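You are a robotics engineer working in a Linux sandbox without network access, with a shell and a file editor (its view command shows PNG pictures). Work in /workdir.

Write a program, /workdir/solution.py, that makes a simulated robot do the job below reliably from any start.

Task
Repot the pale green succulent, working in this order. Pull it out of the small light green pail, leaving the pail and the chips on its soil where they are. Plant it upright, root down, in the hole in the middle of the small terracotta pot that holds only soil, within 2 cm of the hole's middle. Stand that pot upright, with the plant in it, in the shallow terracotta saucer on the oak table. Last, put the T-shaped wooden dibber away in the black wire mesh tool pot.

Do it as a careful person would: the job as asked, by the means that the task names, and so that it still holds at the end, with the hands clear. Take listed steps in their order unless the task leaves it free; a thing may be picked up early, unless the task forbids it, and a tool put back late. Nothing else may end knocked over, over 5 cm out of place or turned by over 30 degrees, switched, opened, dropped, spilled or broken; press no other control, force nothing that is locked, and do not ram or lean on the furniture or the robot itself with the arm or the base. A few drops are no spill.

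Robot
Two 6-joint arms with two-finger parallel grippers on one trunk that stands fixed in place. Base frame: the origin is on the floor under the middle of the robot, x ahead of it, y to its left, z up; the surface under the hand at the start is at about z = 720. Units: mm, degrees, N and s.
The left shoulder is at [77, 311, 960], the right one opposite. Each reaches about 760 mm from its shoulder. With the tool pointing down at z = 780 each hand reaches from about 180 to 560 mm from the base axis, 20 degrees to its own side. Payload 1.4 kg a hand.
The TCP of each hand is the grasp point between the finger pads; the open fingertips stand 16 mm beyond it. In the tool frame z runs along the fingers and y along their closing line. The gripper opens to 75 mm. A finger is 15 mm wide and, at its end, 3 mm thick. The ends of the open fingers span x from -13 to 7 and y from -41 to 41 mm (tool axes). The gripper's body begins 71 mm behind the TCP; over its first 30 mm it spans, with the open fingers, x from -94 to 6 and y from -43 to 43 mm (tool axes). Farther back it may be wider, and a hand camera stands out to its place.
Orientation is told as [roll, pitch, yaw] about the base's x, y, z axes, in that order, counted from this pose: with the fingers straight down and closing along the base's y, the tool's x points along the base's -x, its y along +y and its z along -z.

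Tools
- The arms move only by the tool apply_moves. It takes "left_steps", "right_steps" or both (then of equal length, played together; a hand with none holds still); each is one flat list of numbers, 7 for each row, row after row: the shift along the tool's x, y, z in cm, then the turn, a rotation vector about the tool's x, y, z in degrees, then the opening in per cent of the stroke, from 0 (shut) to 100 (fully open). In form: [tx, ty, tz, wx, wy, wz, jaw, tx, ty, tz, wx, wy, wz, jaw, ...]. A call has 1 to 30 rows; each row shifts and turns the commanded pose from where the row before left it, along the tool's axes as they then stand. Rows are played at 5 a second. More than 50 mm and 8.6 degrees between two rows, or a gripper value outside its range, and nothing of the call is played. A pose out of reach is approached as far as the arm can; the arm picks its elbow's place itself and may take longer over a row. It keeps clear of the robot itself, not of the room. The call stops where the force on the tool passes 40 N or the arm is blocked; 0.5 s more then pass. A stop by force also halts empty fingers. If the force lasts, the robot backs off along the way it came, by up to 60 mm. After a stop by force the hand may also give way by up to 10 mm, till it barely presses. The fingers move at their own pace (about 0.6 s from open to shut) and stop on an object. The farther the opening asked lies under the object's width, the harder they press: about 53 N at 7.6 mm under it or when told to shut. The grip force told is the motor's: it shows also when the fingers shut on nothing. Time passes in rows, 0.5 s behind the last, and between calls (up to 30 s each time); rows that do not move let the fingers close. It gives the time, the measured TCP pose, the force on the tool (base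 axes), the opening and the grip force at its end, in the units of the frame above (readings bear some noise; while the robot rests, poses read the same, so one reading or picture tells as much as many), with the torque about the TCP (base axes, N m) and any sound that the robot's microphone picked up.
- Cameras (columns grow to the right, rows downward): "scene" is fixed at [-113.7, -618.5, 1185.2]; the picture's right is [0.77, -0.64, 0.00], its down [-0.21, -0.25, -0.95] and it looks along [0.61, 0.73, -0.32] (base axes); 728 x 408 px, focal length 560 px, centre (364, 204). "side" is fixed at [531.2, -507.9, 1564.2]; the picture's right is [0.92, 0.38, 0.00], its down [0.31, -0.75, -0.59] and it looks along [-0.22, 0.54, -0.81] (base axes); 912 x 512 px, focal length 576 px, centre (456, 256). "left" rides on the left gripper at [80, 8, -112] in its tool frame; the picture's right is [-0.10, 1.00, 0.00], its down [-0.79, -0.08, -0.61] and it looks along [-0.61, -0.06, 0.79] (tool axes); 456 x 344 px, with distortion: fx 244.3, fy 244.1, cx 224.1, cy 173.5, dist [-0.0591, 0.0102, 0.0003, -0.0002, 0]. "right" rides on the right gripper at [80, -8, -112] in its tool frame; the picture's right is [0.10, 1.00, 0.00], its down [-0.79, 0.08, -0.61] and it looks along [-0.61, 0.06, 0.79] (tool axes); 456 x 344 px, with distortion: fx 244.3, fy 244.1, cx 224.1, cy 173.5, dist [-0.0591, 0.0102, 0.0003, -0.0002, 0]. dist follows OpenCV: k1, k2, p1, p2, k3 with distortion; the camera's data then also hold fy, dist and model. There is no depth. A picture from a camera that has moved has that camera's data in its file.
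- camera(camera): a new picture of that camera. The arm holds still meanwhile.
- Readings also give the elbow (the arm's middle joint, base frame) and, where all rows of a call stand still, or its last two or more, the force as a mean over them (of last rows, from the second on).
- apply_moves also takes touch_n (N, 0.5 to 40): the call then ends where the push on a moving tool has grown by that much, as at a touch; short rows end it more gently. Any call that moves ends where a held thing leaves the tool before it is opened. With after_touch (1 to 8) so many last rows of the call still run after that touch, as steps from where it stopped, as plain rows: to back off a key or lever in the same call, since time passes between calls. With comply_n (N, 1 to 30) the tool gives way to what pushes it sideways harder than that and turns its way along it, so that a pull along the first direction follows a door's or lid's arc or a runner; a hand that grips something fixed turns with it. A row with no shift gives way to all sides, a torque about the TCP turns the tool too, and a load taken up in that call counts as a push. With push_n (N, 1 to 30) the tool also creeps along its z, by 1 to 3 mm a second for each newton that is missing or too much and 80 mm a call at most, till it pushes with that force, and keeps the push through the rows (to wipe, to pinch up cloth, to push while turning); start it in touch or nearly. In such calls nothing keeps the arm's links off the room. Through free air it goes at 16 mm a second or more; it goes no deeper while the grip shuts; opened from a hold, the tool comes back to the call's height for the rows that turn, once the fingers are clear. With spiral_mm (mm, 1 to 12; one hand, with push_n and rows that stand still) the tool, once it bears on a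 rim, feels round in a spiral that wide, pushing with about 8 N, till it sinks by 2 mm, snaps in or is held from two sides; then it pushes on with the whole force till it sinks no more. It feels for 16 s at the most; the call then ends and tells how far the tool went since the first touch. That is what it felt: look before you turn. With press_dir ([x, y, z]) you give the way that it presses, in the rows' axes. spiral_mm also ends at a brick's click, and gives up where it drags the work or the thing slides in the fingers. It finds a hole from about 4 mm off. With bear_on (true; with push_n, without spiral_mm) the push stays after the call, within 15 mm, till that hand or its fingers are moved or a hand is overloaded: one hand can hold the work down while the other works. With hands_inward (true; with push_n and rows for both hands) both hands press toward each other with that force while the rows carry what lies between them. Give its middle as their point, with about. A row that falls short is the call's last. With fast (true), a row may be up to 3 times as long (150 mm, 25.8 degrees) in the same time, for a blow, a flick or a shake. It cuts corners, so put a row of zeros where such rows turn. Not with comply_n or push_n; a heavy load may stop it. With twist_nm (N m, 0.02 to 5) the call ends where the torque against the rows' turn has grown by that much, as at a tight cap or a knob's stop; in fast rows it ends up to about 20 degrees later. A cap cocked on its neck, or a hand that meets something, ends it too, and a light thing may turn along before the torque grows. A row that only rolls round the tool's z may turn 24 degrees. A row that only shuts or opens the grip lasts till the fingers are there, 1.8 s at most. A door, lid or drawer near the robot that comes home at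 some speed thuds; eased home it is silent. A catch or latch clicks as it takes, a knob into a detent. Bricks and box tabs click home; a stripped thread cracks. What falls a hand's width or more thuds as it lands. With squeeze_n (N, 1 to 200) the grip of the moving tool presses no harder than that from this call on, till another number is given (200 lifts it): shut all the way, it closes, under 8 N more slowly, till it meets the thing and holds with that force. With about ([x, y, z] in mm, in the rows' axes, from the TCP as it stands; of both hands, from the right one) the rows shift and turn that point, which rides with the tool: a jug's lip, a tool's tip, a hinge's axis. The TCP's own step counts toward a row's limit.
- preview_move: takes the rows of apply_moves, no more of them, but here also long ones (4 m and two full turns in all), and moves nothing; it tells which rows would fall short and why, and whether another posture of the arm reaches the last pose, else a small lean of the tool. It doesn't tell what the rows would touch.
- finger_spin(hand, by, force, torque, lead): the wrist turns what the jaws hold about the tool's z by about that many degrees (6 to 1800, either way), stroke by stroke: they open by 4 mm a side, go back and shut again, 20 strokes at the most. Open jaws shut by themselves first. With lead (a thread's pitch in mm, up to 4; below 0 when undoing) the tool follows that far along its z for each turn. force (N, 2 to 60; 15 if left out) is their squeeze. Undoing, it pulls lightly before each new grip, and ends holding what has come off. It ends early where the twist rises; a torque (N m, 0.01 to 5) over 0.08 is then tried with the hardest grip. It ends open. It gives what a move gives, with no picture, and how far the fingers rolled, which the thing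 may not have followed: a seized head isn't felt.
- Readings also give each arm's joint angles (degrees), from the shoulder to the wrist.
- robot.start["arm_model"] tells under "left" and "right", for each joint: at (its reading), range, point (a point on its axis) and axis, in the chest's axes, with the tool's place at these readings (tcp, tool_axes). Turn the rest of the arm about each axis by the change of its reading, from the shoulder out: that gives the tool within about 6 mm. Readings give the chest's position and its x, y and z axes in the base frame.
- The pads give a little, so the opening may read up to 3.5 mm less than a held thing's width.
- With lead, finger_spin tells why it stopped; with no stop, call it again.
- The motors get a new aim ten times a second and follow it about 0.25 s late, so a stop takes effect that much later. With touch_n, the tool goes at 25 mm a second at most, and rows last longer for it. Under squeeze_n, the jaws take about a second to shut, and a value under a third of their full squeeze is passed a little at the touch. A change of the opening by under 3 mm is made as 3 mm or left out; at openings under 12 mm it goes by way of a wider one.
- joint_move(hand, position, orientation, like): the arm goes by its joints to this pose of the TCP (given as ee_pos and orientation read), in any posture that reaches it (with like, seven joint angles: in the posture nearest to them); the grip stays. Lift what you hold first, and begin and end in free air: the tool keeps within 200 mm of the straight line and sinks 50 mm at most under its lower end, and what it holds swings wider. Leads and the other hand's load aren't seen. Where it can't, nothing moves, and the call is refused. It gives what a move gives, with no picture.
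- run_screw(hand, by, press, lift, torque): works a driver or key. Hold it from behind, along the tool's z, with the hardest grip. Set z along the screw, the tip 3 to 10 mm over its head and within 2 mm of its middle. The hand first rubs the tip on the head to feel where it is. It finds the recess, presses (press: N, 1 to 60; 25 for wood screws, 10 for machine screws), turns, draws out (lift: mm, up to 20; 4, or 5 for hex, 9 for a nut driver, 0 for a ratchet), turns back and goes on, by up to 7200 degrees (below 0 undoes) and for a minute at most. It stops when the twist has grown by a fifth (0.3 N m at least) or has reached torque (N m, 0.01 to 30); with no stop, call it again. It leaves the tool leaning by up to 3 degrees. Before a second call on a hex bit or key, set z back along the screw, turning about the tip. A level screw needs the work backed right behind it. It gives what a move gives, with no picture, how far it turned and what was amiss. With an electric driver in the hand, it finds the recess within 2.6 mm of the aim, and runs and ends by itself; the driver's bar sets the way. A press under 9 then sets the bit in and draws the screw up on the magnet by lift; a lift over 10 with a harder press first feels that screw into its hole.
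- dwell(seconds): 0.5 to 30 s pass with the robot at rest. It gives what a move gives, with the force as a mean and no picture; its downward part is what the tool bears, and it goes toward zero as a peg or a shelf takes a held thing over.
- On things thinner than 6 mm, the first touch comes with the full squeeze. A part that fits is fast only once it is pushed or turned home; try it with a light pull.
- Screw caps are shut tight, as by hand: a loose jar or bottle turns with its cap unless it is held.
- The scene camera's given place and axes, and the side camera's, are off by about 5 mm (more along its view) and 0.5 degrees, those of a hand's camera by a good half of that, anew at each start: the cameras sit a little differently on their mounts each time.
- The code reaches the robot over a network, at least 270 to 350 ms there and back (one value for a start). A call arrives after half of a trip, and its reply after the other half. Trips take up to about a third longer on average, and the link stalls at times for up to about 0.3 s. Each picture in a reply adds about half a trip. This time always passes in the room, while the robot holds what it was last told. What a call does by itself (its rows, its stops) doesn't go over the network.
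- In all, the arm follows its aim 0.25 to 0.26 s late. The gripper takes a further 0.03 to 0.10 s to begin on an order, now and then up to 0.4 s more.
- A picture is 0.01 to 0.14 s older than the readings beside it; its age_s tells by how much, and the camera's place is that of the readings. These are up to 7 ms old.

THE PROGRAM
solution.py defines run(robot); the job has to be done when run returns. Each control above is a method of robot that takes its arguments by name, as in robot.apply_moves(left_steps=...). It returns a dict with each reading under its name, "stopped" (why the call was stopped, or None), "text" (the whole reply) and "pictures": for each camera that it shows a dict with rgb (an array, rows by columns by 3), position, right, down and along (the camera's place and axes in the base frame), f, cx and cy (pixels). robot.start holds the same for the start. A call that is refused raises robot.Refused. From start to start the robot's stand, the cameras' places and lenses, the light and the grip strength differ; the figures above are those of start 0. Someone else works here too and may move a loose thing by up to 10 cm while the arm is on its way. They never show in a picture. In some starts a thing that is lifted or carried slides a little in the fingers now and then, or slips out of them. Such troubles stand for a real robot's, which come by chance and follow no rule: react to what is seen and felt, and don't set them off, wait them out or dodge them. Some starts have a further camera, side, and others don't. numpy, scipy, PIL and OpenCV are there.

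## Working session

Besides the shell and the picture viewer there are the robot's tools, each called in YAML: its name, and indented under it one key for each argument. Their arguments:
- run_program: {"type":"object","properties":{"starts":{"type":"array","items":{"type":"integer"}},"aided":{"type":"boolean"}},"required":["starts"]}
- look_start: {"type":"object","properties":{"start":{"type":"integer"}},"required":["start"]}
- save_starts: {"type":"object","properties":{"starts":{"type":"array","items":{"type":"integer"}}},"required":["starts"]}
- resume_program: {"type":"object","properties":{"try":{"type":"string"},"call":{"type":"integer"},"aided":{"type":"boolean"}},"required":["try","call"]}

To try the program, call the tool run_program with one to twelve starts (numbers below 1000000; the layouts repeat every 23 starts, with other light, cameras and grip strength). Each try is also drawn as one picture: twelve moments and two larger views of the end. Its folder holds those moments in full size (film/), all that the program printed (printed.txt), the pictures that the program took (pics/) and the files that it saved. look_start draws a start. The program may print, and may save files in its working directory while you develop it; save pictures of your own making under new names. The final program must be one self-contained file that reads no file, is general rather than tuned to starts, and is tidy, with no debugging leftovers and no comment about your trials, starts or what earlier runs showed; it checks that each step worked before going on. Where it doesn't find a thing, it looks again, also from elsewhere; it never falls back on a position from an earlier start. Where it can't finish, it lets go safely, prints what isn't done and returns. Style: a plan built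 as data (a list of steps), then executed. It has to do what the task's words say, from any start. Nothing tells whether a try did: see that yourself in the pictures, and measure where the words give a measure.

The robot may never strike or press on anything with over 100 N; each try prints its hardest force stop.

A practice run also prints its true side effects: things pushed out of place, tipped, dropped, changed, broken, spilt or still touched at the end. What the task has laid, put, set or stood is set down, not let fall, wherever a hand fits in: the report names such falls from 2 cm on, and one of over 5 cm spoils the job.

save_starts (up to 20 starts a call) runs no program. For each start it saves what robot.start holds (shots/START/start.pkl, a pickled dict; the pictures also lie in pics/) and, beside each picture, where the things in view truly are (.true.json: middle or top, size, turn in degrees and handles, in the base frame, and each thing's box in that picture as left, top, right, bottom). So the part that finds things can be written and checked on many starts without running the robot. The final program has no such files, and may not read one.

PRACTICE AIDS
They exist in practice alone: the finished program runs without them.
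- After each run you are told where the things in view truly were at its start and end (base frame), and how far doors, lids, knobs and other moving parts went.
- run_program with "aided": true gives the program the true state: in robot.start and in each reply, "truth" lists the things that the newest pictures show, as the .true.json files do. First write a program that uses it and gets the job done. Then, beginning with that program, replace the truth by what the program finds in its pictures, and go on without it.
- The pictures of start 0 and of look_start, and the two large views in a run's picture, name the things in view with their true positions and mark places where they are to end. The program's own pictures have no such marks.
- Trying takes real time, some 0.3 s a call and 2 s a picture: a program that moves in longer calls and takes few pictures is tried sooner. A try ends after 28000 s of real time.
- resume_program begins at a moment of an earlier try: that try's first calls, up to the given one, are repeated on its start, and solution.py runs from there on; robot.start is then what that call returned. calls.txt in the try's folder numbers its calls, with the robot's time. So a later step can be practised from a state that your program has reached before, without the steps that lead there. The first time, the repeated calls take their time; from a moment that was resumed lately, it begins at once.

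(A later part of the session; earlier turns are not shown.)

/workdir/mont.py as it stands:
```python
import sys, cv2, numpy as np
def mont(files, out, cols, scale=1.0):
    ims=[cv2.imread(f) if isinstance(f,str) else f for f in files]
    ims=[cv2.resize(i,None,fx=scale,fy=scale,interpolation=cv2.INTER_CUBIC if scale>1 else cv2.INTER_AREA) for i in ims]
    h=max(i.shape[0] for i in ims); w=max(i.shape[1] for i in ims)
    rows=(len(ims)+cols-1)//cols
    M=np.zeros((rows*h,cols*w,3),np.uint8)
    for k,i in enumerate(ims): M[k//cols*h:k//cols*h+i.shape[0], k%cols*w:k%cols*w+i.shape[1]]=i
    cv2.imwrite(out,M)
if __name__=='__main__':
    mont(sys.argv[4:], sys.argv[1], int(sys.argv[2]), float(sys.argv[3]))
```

View /workdir/tmp/m1.png

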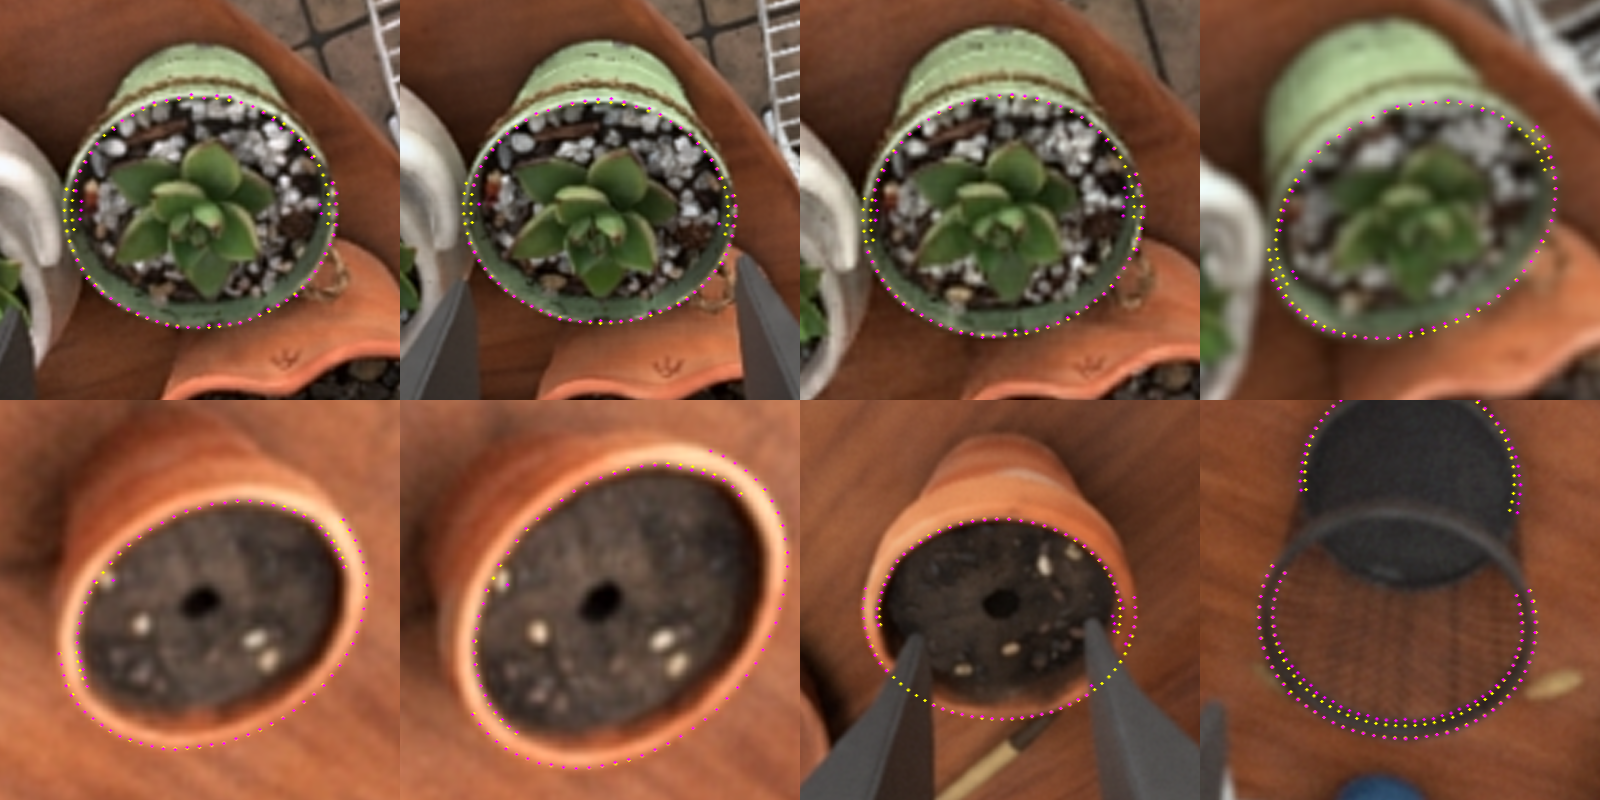

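```bash
cd /workdir && ls && wc -l src/*.py && ls runs
```

```text
ba.pkl
ba.py
body.py
camlib.py
lib0.py
lib1.py
mont.py
off.py
pics
reach.py
runs
shots
solution.py
src
start0
summ.py
t1.py
t10.py
t2.py
t3.py
t4.py
t5.py
t6.py
t7.py
t8.py
t9.py
tmp
  107 src/p1_geometry.py
  237 src/p2_camera.py
  177 src/p3_things.py
  521 total
003_start2
004_start0
004_start1
004_start10
004_start2
004_start3
004_start4
004_start5
004_start8
```

```bash
cd /workdir && cat src/p1_geometry.py src/p2_camera.py
```

```text
"""Repot the succulent, stand its pot in the saucer and put the dibber away.

Lengths are in mm and angles in degrees; poses are 4 x 4 matrices in the base frame.
The arms' readings are some degrees off, so each arm first calibrates itself from the
pictures of its own camera. Every thing is then measured again just before it is touched.
"""
import itertools
from dataclasses import dataclass

import cv2
import numpy as np
from scipy import ndimage
from scipy.optimize import least_squares
from scipy.spatial.transform import Rotation

# ------------------------------------------------------------------------------ geometry

UP = np.array([0.0, 0.0, 1.0])
FINGERS_DOWN = np.diag([-1.0, 1.0, -1.0])


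def unit(v):
    return v / np.maximum(np.linalg.norm(v, axis=-1, keepdims=True), 1e-9)


def turn(vector):
    """The rotation matrix of a rotation vector."""
    return cv2.Rodrigues(np.radians(np.asarray(vector, float)))[0]


def turn_of(matrix):
    return Rotation.from_matrix(matrix).as_rotvec(degrees=True)


def heading(angle):
    return np.array([np.cos(np.radians(angle)), np.sin(np.radians(angle)), 0.0])


def bearing(vector):
    return np.degrees(np.arctan2(vector[1], vector[0]))


def pose(position=(0.0, 0.0, 0.0), axes=np.eye(3)):
    frame = np.eye(4)
    frame[:3, :3], frame[:3, 3] = axes, position
    return frame


def inverse(frame):
    return pose(-frame[:3, :3].T @ frame[:3, 3], frame[:3, :3].T)


def carry(frame, points):
    return np.asarray(points, float) @ frame[:3, :3].T + frame[:3, 3]


def moved(frame, shift):
    return pose(frame[:3, 3] + shift, frame[:3, :3])


def tool_axes(azimuth, lean=0.0, roll=0.0):
    """Fingers down, rolled about the vertical, then leant so that they point toward azimuth."""
    return turn(UP * azimuth) @ turn([0, -lean, 0]) @ turn(UP * roll) @ FINGERS_DOWN


class Chain:
    """Forward and inverse kinematics of one arm, in terms of its joint readings."""

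    def __init__(self, start, side):
        model = start["arm_model"][side]
        chest = pose(start["chest position"], np.array(start["chest axes"]).T)
        self.used = [i for i, (low, high) in enumerate(model["range"]) if high > low]
        self.home = np.array(model["at"])[self.used]
        self.limits = np.array(model["range"])[self.used]
        self.points = carry(chest, model["point"])[self.used]
        self.axes = unit(np.array(model["axis"])[self.used] @ chest[:3, :3].T)
        axes = Rotation.from_matrix(np.array(model["tool_axes"]).T).as_matrix()
        self.tool = chest @ pose(model["tcp"], axes)

    def links(self, joints):
        """The tool's pose, and each joint's axis and a point on it."""
        frame, axes, points = np.eye(4), [], []
        for axis, point, angle in zip(self.axes, self.points, joints - self.home):
            axes.append(frame[:3, :3] @ axis)
            points.append(carry(frame, point))
            rotation = turn(axis * angle)
            frame = frame @ pose(point - rotation @ point, rotation)
        return frame @ self.tool, np.array(axes), np.array(points)

    def forward(self, joints):
        return self.links(joints)[0]

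    def solve(self, target, joints, margin=0.0):
        """The joints nearest to a pose, and how far they leave the tool from it."""
        low, high = self.limits[:, 0] + margin, self.limits[:, 1] - margin
        for _ in range(40):
            frame, axes, points = self.links(joints)
            error = np.r_[target[:3, 3] - frame[:3, 3],
                          3 * turn_of(target[:3, :3] @ frame[:3, :3].T)]
            if np.abs(error).max() < 0.01:
                break
            slopes = np.c_[np.radians(np.cross(axes, frame[:3, 3] - points)), 3 * axes].T
            step = np.linalg.solve(slopes.T @ slopes + 0.02 * np.eye(6), slopes.T @ error)
            joints = np.clip(joints + step * min(1, 20 / np.abs(step).max()), low, high)
        return joints, np.abs(error).max()


# ------------------------------------------------------------------------------ hand cameras

# The outline of a finger: z in the tool frame, its thickness there, and x of its slanted back.
FINGER_FRONT = 7.0
FINGER_Z = np.array([14, 10, 5, 0, -5, -10, -15, -20, -25, -30, -35, -40, -45, -50.0])
FINGER_THICKNESS = np.array([2.2, 3.4, 4.3, 5.2, 6.1, 6.9, 8.3, 10.3, 12.4, 14.4, 16.5, 18.6, 20.7, 22.6])
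FINGER_BACK = np.array([-4.3, -8.4, -12.7, -16.6, -20.3, -23.0, -26.5, -28.9, -32.7, -36.5])
FINGERTIP = 16.0
STROKE = 75.0

# Mixes of red, green and blue.
BRIGHT = (0.5, 0.35, 0.15)
RED = (1.0, 0.0, 0.0)
WARM = (1.0, 0.0, -1.0)
GREEN = (-0.5, 1.0, -0.5)


def finger_outlines(opening):
    """The edges that the hand's camera sees against the room, with the way out of the finger."""
    back_z = FINGER_Z[:len(FINGER_BACK)]
    for side in (-1, 1):
        front = np.broadcast_arrays(FINGER_FRONT, side * (opening / 2 + FINGER_THICKNESS), FINGER_Z)
        yield np.stack(front, 1), side
        yield np.stack(np.broadcast_arrays(FINGER_BACK, side * opening / 2, back_z), 1), -side


class Optics:
    """What is known of one arm's errors: joint offsets, shift of its foot and camera mount."""

    # The usual size of: six joint offsets, the foot's shift, the camera's turn on its mount.
    SPREAD = np.array([0.7, 1.0, 0.6, 4.0, 1.5, 2.5, 2.5, 2.5, 2.5, 0.3, 0.3, 0.4])

    def __init__(self, start, side):
        self.chain = Chain(start, side)
        self.told_mount = inverse(self.chain.tool) @ camera_pose(start["pictures"][side])
        self.mount_shift = np.zeros(3)
        self.set_errors(np.zeros(12))

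    def set_errors(self, errors):
        self.errors, self.offsets = errors, errors[:6]
        ahead = np.array([0.0, 30.0, 80.0, 70.0, 90.0, 0.0])
        drift = self.chain.forward(ahead + self.offsets) - self.chain.forward(ahead)
        self.foot = pose(errors[6:9] - drift[:3, 3])

    def mount(self):
        axes = turn(self.errors[9:]) @ self.told_mount[:3, :3]
        return pose(self.told_mount[:3, 3] + self.mount_shift, axes)

    def tool_at(self, joints):
        """Where the tool truly is at these joint readings."""
        return self.foot @ self.chain.forward(joints + self.offsets)

    def joints_for(self, target, near, margin=0.0):
        joints, miss = self.chain.solve(inverse(self.foot) @ target, near + self.offsets, margin)
        return joints - self.offsets, miss


def camera_pose(picture):
    axes = np.array([picture["right"], picture["down"], picture["along"]]).T
    return pose(picture["position"], Rotation.from_matrix(axes).as_matrix())


class Shot:
    """A picture of a hand's camera, white-balanced on the grey gripper."""

    def __init__(self, picture, optics, joints, opening):
        self.optics, self.opening = optics, opening
        self.focal = np.array([picture["f"], picture.get("fy", picture["f"])])
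        self.centre = np.array([picture["cx"], picture["cy"]])
        self.distortion = np.array(picture.get("dist", np.zeros(5)), float)
        told = camera_pose(picture) @ inverse(optics.told_mount)
        self.joints = optics.chain.solve(told, joints)[0]
        self.rgb = picture["rgb"].astype(np.float32)
        self.locate()
        body = self.fill(self.project_tool(list(itertools.product([0], [-25, 25], [-75, -95]))))
        grey = np.median(self.rgb[body > 0], axis=0)
        self.rgb *= grey.mean() / grey
        self.mask_gripper()

    def locate(self):
        self.tool = self.optics.tool_at(self.joints)
        self.camera = self.tool @ self.optics.mount()
        self.eye = self.camera[:3, 3]

    def mask_gripper(self):
        """Sets self.free: where the picture shows the room and not the gripper."""
        half = self.opening / 2
        parts = [list(itertools.product([10, -30], [-max(half + 28, 52), max(half + 28, 52)], [-60, -95]))]
        for side in (-1, 1):
            tip = [(7, half, 17), (7, half + 3, 17), (-4, half, 16)]
            waist = [(7, half, -12), (7, half + 7.5, -12), (-25, half, -12)]
            foot = [(7, half, -60), (7, half + 27, -60), (-62, half, -60)]
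            parts += [np.array(corners) * [1, side, 1] for corners in (tip + waist, waist + foot)]
        hidden = np.max([self.fill(self.project_tool(part)) for part in parts], axis=0)
        self.free = 1 - cv2.dilate(hidden, np.ones((7, 7), np.uint8))
        self.free[:2] = self.free[-2:] = self.free[:, :2] = self.free[:, -2:] = 0

    def fill(self, pixels):
        hull = cv2.convexHull(np.round(pixels).astype(np.int32))
        return cv2.fillConvexPoly(np.zeros(self.rgb.shape[:2], np.uint8), hull, 1)

    def pixels(self, points):
        """Where points given in the camera's frame appear."""
        flat = np.clip(points[..., :2] / np.maximum(points[..., 2:], 1.0), -1.8, 1.8)
        x, y = flat[..., 0], flat[..., 1]
        k1, k2, p1, p2, k3 = self.distortion
        r2 = x * x + y * y
        gain = 1 + r2 * (k1 + r2 * (k2 + r2 * k3))
        bent = [x * gain + 2 * p1 * x * y + p2 * (r2 + 2 * x * x),
                y * gain + 2 * p2 * x * y + p1 * (r2 + 2 * y * y)]
        return np.stack(bent, -1) * self.focal + self.centre

    def project(self, points):
        return self.pixels(carry(inverse(self.camera), points))

    def project_tool(self, points):
        return self.pixels(carry(inverse(self.optics.mount()), points))

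    def rays(self, pixels):
        """Unit directions through pixels, in the camera's frame."""
        lens = np.array([[self.focal[0], 0, self.centre[0]], [0, self.focal[1], self.centre[1]], [0, 0, 1]])
        flat = cv2.undistortPoints(np.asarray(pixels, float).reshape(-1, 1, 2), lens, self.distortion)[:, 0]
        return unit(np.c_[flat, np.ones(len(flat))])

    def on_plane(self, pixels, height):
        rays = self.rays(pixels) @ self.camera[:3, :3].T
        return self.eye + rays * ((height - self.eye[2]) / np.minimum(rays[:, 2:], -0.05))

    def channel(self, mix):
        return self.rgb @ np.float32(mix)

    def sees(self, pixels):
        return sample(self.free, pixels, cv2.INTER_NEAREST) > 0


def sample(image, pixels, method=cv2.INTER_LINEAR):
    grid = np.float32(pixels).reshape(-1, pixels.shape[-2], 2)
    return cv2.remap(image, grid, None, method).reshape(pixels.shape[:-1] + image.shape[2:])


def find_edges(image, pixels, normals, reach):
    """Along each normal, the place within reach where the image rises most, and that rise."""
    steps = np.arange(-reach - 3, reach + 3.1, 0.5)
    profile = sample(image, pixels[:, None] + steps[:, None] * normals[:, None], cv2.INTER_CUBIC)
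    slope = 2 * ndimage.gaussian_filter1d(profile, 1.6, order=1)[:, 5:-5]
    steps = steps[5:-5]
    best = 1 + (slope * np.exp(-0.5 * (steps / (1.2 * reach)) ** 2))[:, 1:-1].argmax(1)
    before, peak, after = (slope[np.arange(len(best)), best + k] for k in (-1, 0, 1))
    nudge = np.clip(0.5 * (after - before) / np.maximum(2 * peak - before - after, 1e-3), -1, 1)
    return pixels + (steps[best] + 0.5 * nudge)[:, None] * normals, peak


def calibrate_mount(optics, shots):
    """Shifts the camera on its mount till the fingers' outline falls where the pictures show it."""
    shots = [shot for shot in shots if shot.opening > STROKE - 5]
    for reach in (14, 8, 4, 2.5, 2):
        points, found, normals = [], [], []
        for shot in shots:
            warm = shot.channel(WARM)
            for outline, way in finger_outlines(shot.opening):
                pixels = shot.project_tool(outline)
                normal = unit(np.gradient(pixels, axis=0)[:, ::-1] * [1, -1])
                normal *= way * np.sign(normal[:, :1])
                edge, rise = find_edges(warm, pixels, normal, reach)
                clear = (rise > 8) & (np.abs(sample(warm, edge - 4 * normal)) < 15)
                points.append(outline[clear])
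                found.append(edge[clear])
                normals.append(normal[clear])
        points, found, normals = map(np.concatenate, (points, found, normals))

        def misses(shift):
            optics.mount_shift = shift
            return np.r_[((shots[0].project_tool(points) - found) * normals).sum(1), shift / 10]

        optics.mount_shift = least_squares(misses, optics.mount_shift, loss="cauchy", f_scale=reach / 5).x


def keypoints(shot):
    """Rays to the picture's distinct spots, and their descriptions."""
    grey = np.clip(shot.channel(BRIGHT), 0, 255).astype(np.uint8)
    grey, free = (cv2.resize(image, None, fx=1.5, fy=1.5) for image in (grey, shot.free))
    free = cv2.erode(free, np.ones((9, 9), np.uint8))
    spots, looks = cv2.SIFT_create(1500, contrastThreshold=0.012).detectAndCompute(grey, free)
    pixels = (np.array([spot.pt for spot in spots]) + 0.25) / 1.5 - 0.5
    return shot.rays(pixels), np.sqrt(looks / looks.sum(1, keepdims=True))


def match_spots(shots):
    """Pairs of rays to the same spot: index and ray of the one shot, index and ray of the other."""
    spots = [keypoints(shot) for shot in shots]
    matches = []
    for i, j in itertools.combinations(range(len(shots)), 2):
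        if np.linalg.norm(shots[i].eye - shots[j].eye) < 25:
            continue
        likeness = spots[i][1] @ spots[j][1].T
        partner = likeness.argmax(1)
        second, first = np.partition(likeness, -2, axis=1)[:, -2:].T
        sure = (likeness.argmax(0)[partner] == np.arange(len(partner))) & (1 - first < 0.6 * (1 - second))
        if sure.sum() >= 12:
            matches.append((np.full(sure.sum(), i), spots[i][0][sure],
                            np.full(sure.sum(), j), spots[j][0][partner[sure]]))
    return [np.concatenate(column) for column in zip(*matches)]


def cross_rays(shots, matches):
    """Where matched rays come closest, by how many pixels they miss, and their parallax."""
    i, ray_i, j, ray_j = matches
    cameras = np.array([shot.camera for shot in shots])
    a, b = (np.einsum("nij,nj->ni", cameras[k, :3, :3], ray) for k, ray in ((i, ray_i), (j, ray_j)))
    base = cameras[j, :3, 3] - cameras[i, :3, 3]
    across = np.cross(a, b)
    lever = np.sqrt((np.cross(base, a) ** 2).sum(1) + (np.cross(base, b) ** 2).sum(1))
    miss = shots[0].focal[0] * (across * base).sum(1) / lever
    distance = (np.cross(base, b) * across).sum(1) / np.maximum((across ** 2).sum(1), 1e-9)
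    return cameras[i, :3, 3] + a * distance[:, None], miss, np.linalg.norm(across, axis=1)


def calibrate_joints(optics, shots):
    """Finds both arms' errors from spots seen in several shots. Returns those spots' places."""
    matches = match_spots(shots)

    def misses(scaled, tolerance):
        for each, part in zip(optics, scaled.reshape(len(optics), -1)):
            each.set_errors(part * Optics.SPREAD)
        for shot in shots:
            shot.locate()
        miss = cross_rays(shots, matches)[1] / tolerance
        return np.r_[0.5 * np.sign(miss) * np.sqrt(np.log1p(miss ** 2)), scaled]

    scaled = np.concatenate([each.errors / Optics.SPREAD for each in optics])
    for tolerance in (6.0, 2.0, 0.7):
        scaled = least_squares(misses, scaled, args=(tolerance,), max_nfev=12, ftol=1e-4).x
    misses(scaled, 1.0)
    places, miss, parallax = cross_rays(shots, matches)
    return places[(np.abs(miss) < 0.8) & (parallax > 0.15)]
```

```bash
cd /workdir && cat src/p3_things.py off.py lib1.py body.py
```

```text
# ------------------------------------------------------------------------------ finding things

# Colours as ranges of redness (100 log R/G) and yellowness (100 log G/B).
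TERRACOTTA = ((36, 85), (18, 75))
SOIL = ((10, 33), (4, 29))
BLACK = ((-10, 16), (-10, 12))
PALE_GREEN = ((-25, 15), (18, 55))
LEAF = ((-45, 2), (30, 110))
PALE_WOOD = ((10, 34), (31, 62))


def has_colour(rgb, colour):
    logs = 100 * np.log(rgb + 4)
    (red_low, red_high), (yellow_low, yellow_high) = colour
    red, yellow = logs[..., 0] - logs[..., 1], logs[..., 1] - logs[..., 2]
    return (red > red_low) & (red < red_high) & (yellow > yellow_low) & (yellow < yellow_high)


@dataclass(frozen=True)
class Edge:
    """One side of a ring of round wire; arc counts from the point nearest to the camera."""
    radius: float
    height: float
    side: float  # half the wire's thickness: above 0 its outer side, below 0 its inner side
    arc: tuple
    mix: tuple
    sign: int  # 1 where the mix grows outward, -1 where it falls
    contrast: float


@dataclass(frozen=True)
class Patch:
    """A ring-shaped area, and the least share of it that has a colour."""
    radii: tuple
    height: float
    colour: tuple
    share: float
    arc: tuple = (0, 180)


@dataclass(frozen=True)
class Vessel:
    name: str
    radius: float
    height: float
    edges: tuple
    patches: tuple


PAIL = Vessel("green pail", 38, 64,
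              (Edge(36.5, 63, -1.0, (0, 95), GREEN, 1, 3), Edge(36.5, 63, 1.0, (70, 180), GREEN, -1, 4)),
              (Patch((0, 10), 68, LEAF, 0.5), Patch((35, 36), 62, PALE_GREEN, 0.5)))
POT = Vessel("small terracotta pot", 36, 66,
             (Edge(34, 64, -2.0, (0, 95), RED, 1, 10), Edge(34, 64, 2.0, (70, 180), RED, -1, 4)),
             (Patch((8, 24), 56, SOIL, 0.7), Patch((33.5, 35), 65, TERRACOTTA, 0.7)))
PLANTED_POT = Vessel("planted pot", 36, 66, POT.edges,
                     (Patch((0, 12), 72, LEAF, 0.4), POT.patches[1]))
SAUCER = Vessel("saucer", 75, 28,
                (Edge(72.5, 26, -2.5, (0, 180), RED, 1, 1.5), Edge(72.5, 26, 2.5, (50, 180), RED, -1, 2)),
                (Patch((40, 72), 20, TERRACOTTA, 0.6),))
MESH_POT = Vessel("mesh pot", 40, 98,
                  (Edge(38.5, 96, -2.0, (60, 180), WARM, -1, 3), Edge(38.5, 96, 2.0, (60, 180), WARM, 1, 3),
                   Edge(38, 2, 1.0, (0, 100), WARM, 1, 5)),
                  (Patch((0, 30), 3, BLACK, 0.6),))


def ring_angles(arc, facing, step=5):
    half = np.arange(arc[0] + step / 2, arc[1], step)
    angles = np.radians(facing + np.r_[half, -half])
    return np.c_[np.cos(angles), np.sin(angles), np.zeros(len(angles))]


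def edge_pixels(shot, edge, foot, spokes):
    """Where an edge of a vessel standing at foot appears, and its outward normals."""
    points = foot + edge.radius * spokes + edge.height * UP
    pixels = shot.project(points)
    along = shot.project(points + np.cross(UP, spokes)) - pixels
    normals = unit(along[:, ::-1] * [1, -1])
    normals *= np.sign((normals * (shot.project(points + spokes) - pixels)).sum(1, keepdims=True))
    scale = shot.focal[0] / ((points - shot.eye) @ shot.camera[:3, 2])
    return pixels + normals * (edge.side * scale)[:, None], normals


def fit_vessel(shot, vessel, foot):
    """Moves a vessel's foot till its edges lie on the picture's. Returns it and the share that fit."""
    foot, start = np.array(foot, float), np.array(foot, float)
    spokes = [ring_angles(edge.arc, bearing(shot.eye - foot)) for edge in vessel.edges]
    images = [edge.sign * shot.channel(edge.mix) for edge in vessel.edges]

    def outline(place):
        parts = [edge_pixels(shot, edge, place, each) for edge, each in zip(vessel.edges, spokes)]
        return [np.concatenate(column) for column in zip(*parts)]

    for reach in (5, 3, 2, 2):
        found, clear, seen = [], [], []
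        for edge, each, image in zip(vessel.edges, spokes, images):
            pixels, normals = edge_pixels(shot, edge, foot, each)
            places, rise = find_edges(image, pixels, normals, reach)
            found.append(places)
            seen.append(shot.sees(pixels))
            clear.append(seen[-1] & (rise > edge.contrast))
        found, clear, seen = map(np.concatenate, (found, clear, seen))
        if clear.sum() < 15:
            return foot, 0.0
        normals = outline(foot)[1]

        def misses(place):
            return np.r_[((outline(place)[0] - found) * normals).sum(1)[clear], (place - start) / 20]

        foot = least_squares(misses, foot, loss="cauchy", f_scale=reach / 5, max_nfev=8).x
    return foot, (np.abs(misses(foot)[:-3]) < 1.0).sum() / max(seen.sum(), 0.7 * len(seen))


def colours_match(shot, vessel, foot):
    for patch in vessel.patches:
        spokes = ring_angles(patch.arc, bearing(shot.eye - foot), 10)
        points = foot + patch.height * UP + np.linspace(*patch.radii, 5)[:, None, None] * spokes
        pixels = shot.project(points)
        seen = shot.sees(pixels)
        if seen.mean() < 0.4 or has_colour(sample(shot.rgb, pixels)[seen], patch.colour).mean() < patch.share:
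            return False
    return True


class TopView:
    """A shot redrawn as a map of a level plane."""

    def __init__(self, shot, middle, span, cell):
        self.shot, self.cell = shot, cell
        steps = np.arange(-span, span, cell)
        self.xy = np.stack(np.meshgrid(middle[0] + steps, middle[1] + steps, indexing="ij"), -1)

    def pixels(self, height):
        return self.shot.project(np.dstack([self.xy, np.full(self.xy.shape[:2], height)]))

    def ring(self, inner, outer):
        """A ring's weights, and the rows' and columns' part of its outward direction."""
        steps = np.arange(-np.ceil(outer / self.cell) - 1, np.ceil(outer / self.cell) + 2) * self.cell
        rows, columns = np.meshgrid(steps, steps, indexing="ij")
        radius = np.maximum(np.hypot(rows, columns), 1e-6)
        weights = np.clip(1 + np.minimum(radius - inner, outer - radius) / self.cell, 0, 1)
        return weights / weights.sum(), rows / radius, columns / radius


def vessel_candidates(view, vessel, table):
    """Places where the vessel's rings and colours both show."""
    score = 0.0
    for edge in vessel.edges:
        pixels = view.pixels(table + edge.height)
        image = sample(edge.sign * view.shot.channel(edge.mix), pixels)
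        slopes = np.gradient(cv2.GaussianBlur(image, (0, 0), 0.7))
        gain = view.shot.sees(pixels) / (np.hypot(*slopes) + edge.contrast)
        weights, *outward = view.ring(edge.radius + edge.side, edge.radius + edge.side)
        score += sum(cv2.filter2D(slope * gain, -1, weights * part, borderType=cv2.BORDER_CONSTANT)
                     for slope, part in zip(slopes, outward)) / len(vessel.edges)
    for patch in vessel.patches:
        pixels = view.pixels(table + patch.height)
        coloured = has_colour(sample(view.shot.rgb, pixels), patch.colour) & view.shot.sees(pixels)
        share = cv2.filter2D(np.float32(coloured), -1, view.ring(*patch.radii)[0])
        score *= np.minimum(1, share / (0.7 * patch.share))
    peaks = (score == ndimage.maximum_filter(score, 9)) & (score > 0.08)
    return [np.r_[xy, table] for xy in view.xy[peaks][np.argsort(-score[peaks])[:4]]]


def find_vessel(shot, vessel, table):
    """The foot of the vessel if the shot shows it, and how well it fits; else None."""
    middle = shot.on_plane([[shot.centre[0], 0.7 * shot.centre[1]]], table)[0]
    view = TopView(shot, middle, 1.1 * (shot.eye[2] - table), 2.5)
    best = None
    for guess in vessel_candidates(view, vessel, table):
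        foot, fit = fit_vessel(shot, vessel, guess)
        standing = abs(foot[2] - table) < 0.04 * np.linalg.norm(foot - shot.eye)
        if standing and fit > (best[1] if best else 0.55) and colours_match(shot, vessel, foot):
            best = foot, fit
    return best


# offline harness
import pickle, glob, time, sys
for f in sorted(glob.glob('/workdir/src/p*.py')): exec(compile(open(f).read(),f,'exec'))
np.set_printoptions(precision=1,suppress=True,linewidth=220,formatter={'float':'{:5.1f}'.format})
from mont import mont
def load(s):
    d=pickle.load(open(f'shots/{s}/start.pkl','rb')); O={h:Optics(d,h) for h in ('left','right')}; S={}
    for tag,r in pickle.load(open(f'runs/004_start{s}/log.pkl','rb')):
        h=list(r['pictures'])[0]; S[tag]=Shot(r['pictures'][h],O[h],np.array(r['read'][h+'_joint angles'])[O[h].chain.used],r['read'][h+'_gripper_width'])
        S[tag].truth={t['name']:np.array(t.get('centre',t.get('top'))) for t in r['truth']}; S[tag].h=h
    return O,S
def show(shot,s=1): return cv2.resize(np.ascontiguousarray(np.clip(shot.rgb,0,255).astype(np.uint8)[...,::-1]),None,fx=s,fy=s,interpolation=cv2.INTER_CUBIC)
def dots(im,uv,s,col=(0,255,255),r=1):
    for u in uv: cv2.circle(im,tuple(np.round(((u+.5)*s-.5)*8).astype(int).tolist()),8*r,col,-1,cv2.LINE_AA,3)
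np.set_printoptions(precision=1,suppress=True,linewidth=200)
class Arm:
    def __init__(s,robot,h):
        s.r=robot; s.h=h; s.last=robot.start; s.kin=Kin(robot.start['arm_model'][h]) if 'arm_model' in robot.start else None
        s.cp,s.cR=s.pose(); s.jaw=100; s.log=[]
    def pose(s):
        return np.array(s.last[s.h+'_ee_pos']),rpy(*s.last[s.h+'_orientation'])
    def rows(s,p,R,step=30,ang=7,jaw=None,n=1):
        if jaw is not None: s.jaw=jaw
        w=lg(s.cR.T@R); n=int(max(n,np.ceil(np.linalg.norm(p-s.cp)/step),np.ceil(np.linalg.norm(w)/ang)))
        out=[]; d=(p-s.cp)/n
        for i in range(n):
            out+=list(s.cR.T@d/10)+list(w/n)+[s.jaw]; s.cR=s.cR@rv(w/n)
        s.cp=np.array(p,float)
        return [float(x) for x in out]
    def go(s,p,R,tag='',step=30,ang=7,jaw=None,n=1,hold=0,**kw):
        rows=s.rows(np.array(p,float),R,step,ang,jaw,n)+[0,0,0,0,0,0,s.jaw]*hold
        for i in range(0,len(rows),210):
            s.last=s.r.apply_moves(**{s.h+'_steps':rows[i:i+210]},**kw)
            if s.last['stopped']: break
        s.rep(tag); return s.last
    def rep(s,tag):
        a,B=s.pose(); L=s.last
        print(tag,s.h,'t',L['clock'],'cmd',s.cp,'err',a-s.cp,lg(B@s.cR.T),'F',L[s.h+'_contact_force'],'w',L[s.h+'_gripper_width'],L[s.h+'_finger_force'],L['stopped'],list(L.get('pictures',{})))
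    def snap(s,tag,cam=None):
        r=s.r.camera(camera=cam or s.h); r["read"]={k:v for k,v in s.last.items() if k not in ("pictures","truth")}; s.log.append((tag,r)); return r
def lookR(az,pitch,roll=0): return rv([0,0,az])@rv([0,pitch,0])@rv([0,0,roll])@R0
def run(robot):
    T={t['name']:t for t in robot.start['truth']}
    L=Arm(robot,'left'); R=Arm(robot,'right')
    pot=np.array(T['small terracotta pot']['centre']); pail=pot+[150,200,0]
    rng=np.random.default_rng(int(abs(L.cp[0]*100)))
    def az(a,p): return np.degrees(np.arctan2(p[1]-(300 if a is L else -300),p[0]-60))
    def v(a,tag,p,pitch,roll=0,jaw=100):
        a.go(p,lookR(az(a,p),pitch,roll),tag,jaw=jaw,hold=2); a.snap(tag)
    R.snap('start')
    v(R,'s1',[330,-200,1000],-10,jaw=0); v(R,'s2',[330,-60,1000],-15,jaw=0); v(R,'s3',[400,-200,980],0,jaw=0)
    v(R,'s4',[400,-100,960],0,-40); v(R,'s5',[400,-130,960],-20,40);v(R,'s6',[390,-150,940],10,-60)
    v(R,'pot1',[pot[0]-20,pot[1]-20,900],0); v(R,'pot2',[pot[0]-15,pot[1]-15,835],0)
    v(R,'sau1',[pot[0]-40,pot[1]-150,900],0); v(R,'sau2',[pot[0]-50,pot[1]-155,830],0)
    v(R,'dib1',[pot[0]+60,pot[1]-150,900],0); v(R,'dib2',[pot[0]+60,pot[1]-160,870],0,-90)
    v(R,'mesh1',[pot[0]+130,pot[1]-200,920],-15); v(R,'mesh2',[pot[0]+150,pot[1]-200,900],-45)
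    R.go([280,-330,1000],R0,'park')
    v(L,'l1',[330,330,1000],-10,jaw=0); v(L,'l2',[340,150,1000],-10,jaw=0); v(L,'l3',[340,0,1000],-10,jaw=0)
    v(L,'pail1',[pail[0]-60,pail[1]+10,930],-10); v(L,'pail2',[pail[0]-20,pail[1]+5,860],-10); v(L,'pail3',[pail[0]-10,pail[1]+5,832],-10,jaw=80)
    v(L,'pail4',[pail[0]-10,pail[1]+5,900],-10,-45)
    L.go([pail[0]-90,pail[1]-10,930],lookR(-20,-10),'via')
    v(L,'lpot1',[pot[0]-30,pot[1]+30,930],-10); v(L,'lpot2',[pot[0]-5,pot[1]+5,840],-10,jaw=50);v(L,'lpot3',[pot[0]-5,pot[1]+5,815],-10,jaw=50)
    v(L,'lpot4',[pot[0]-25,pot[1]-5,900],0,30)
    pickle.dump(R.log+L.log,open('log.pkl','wb'))
```

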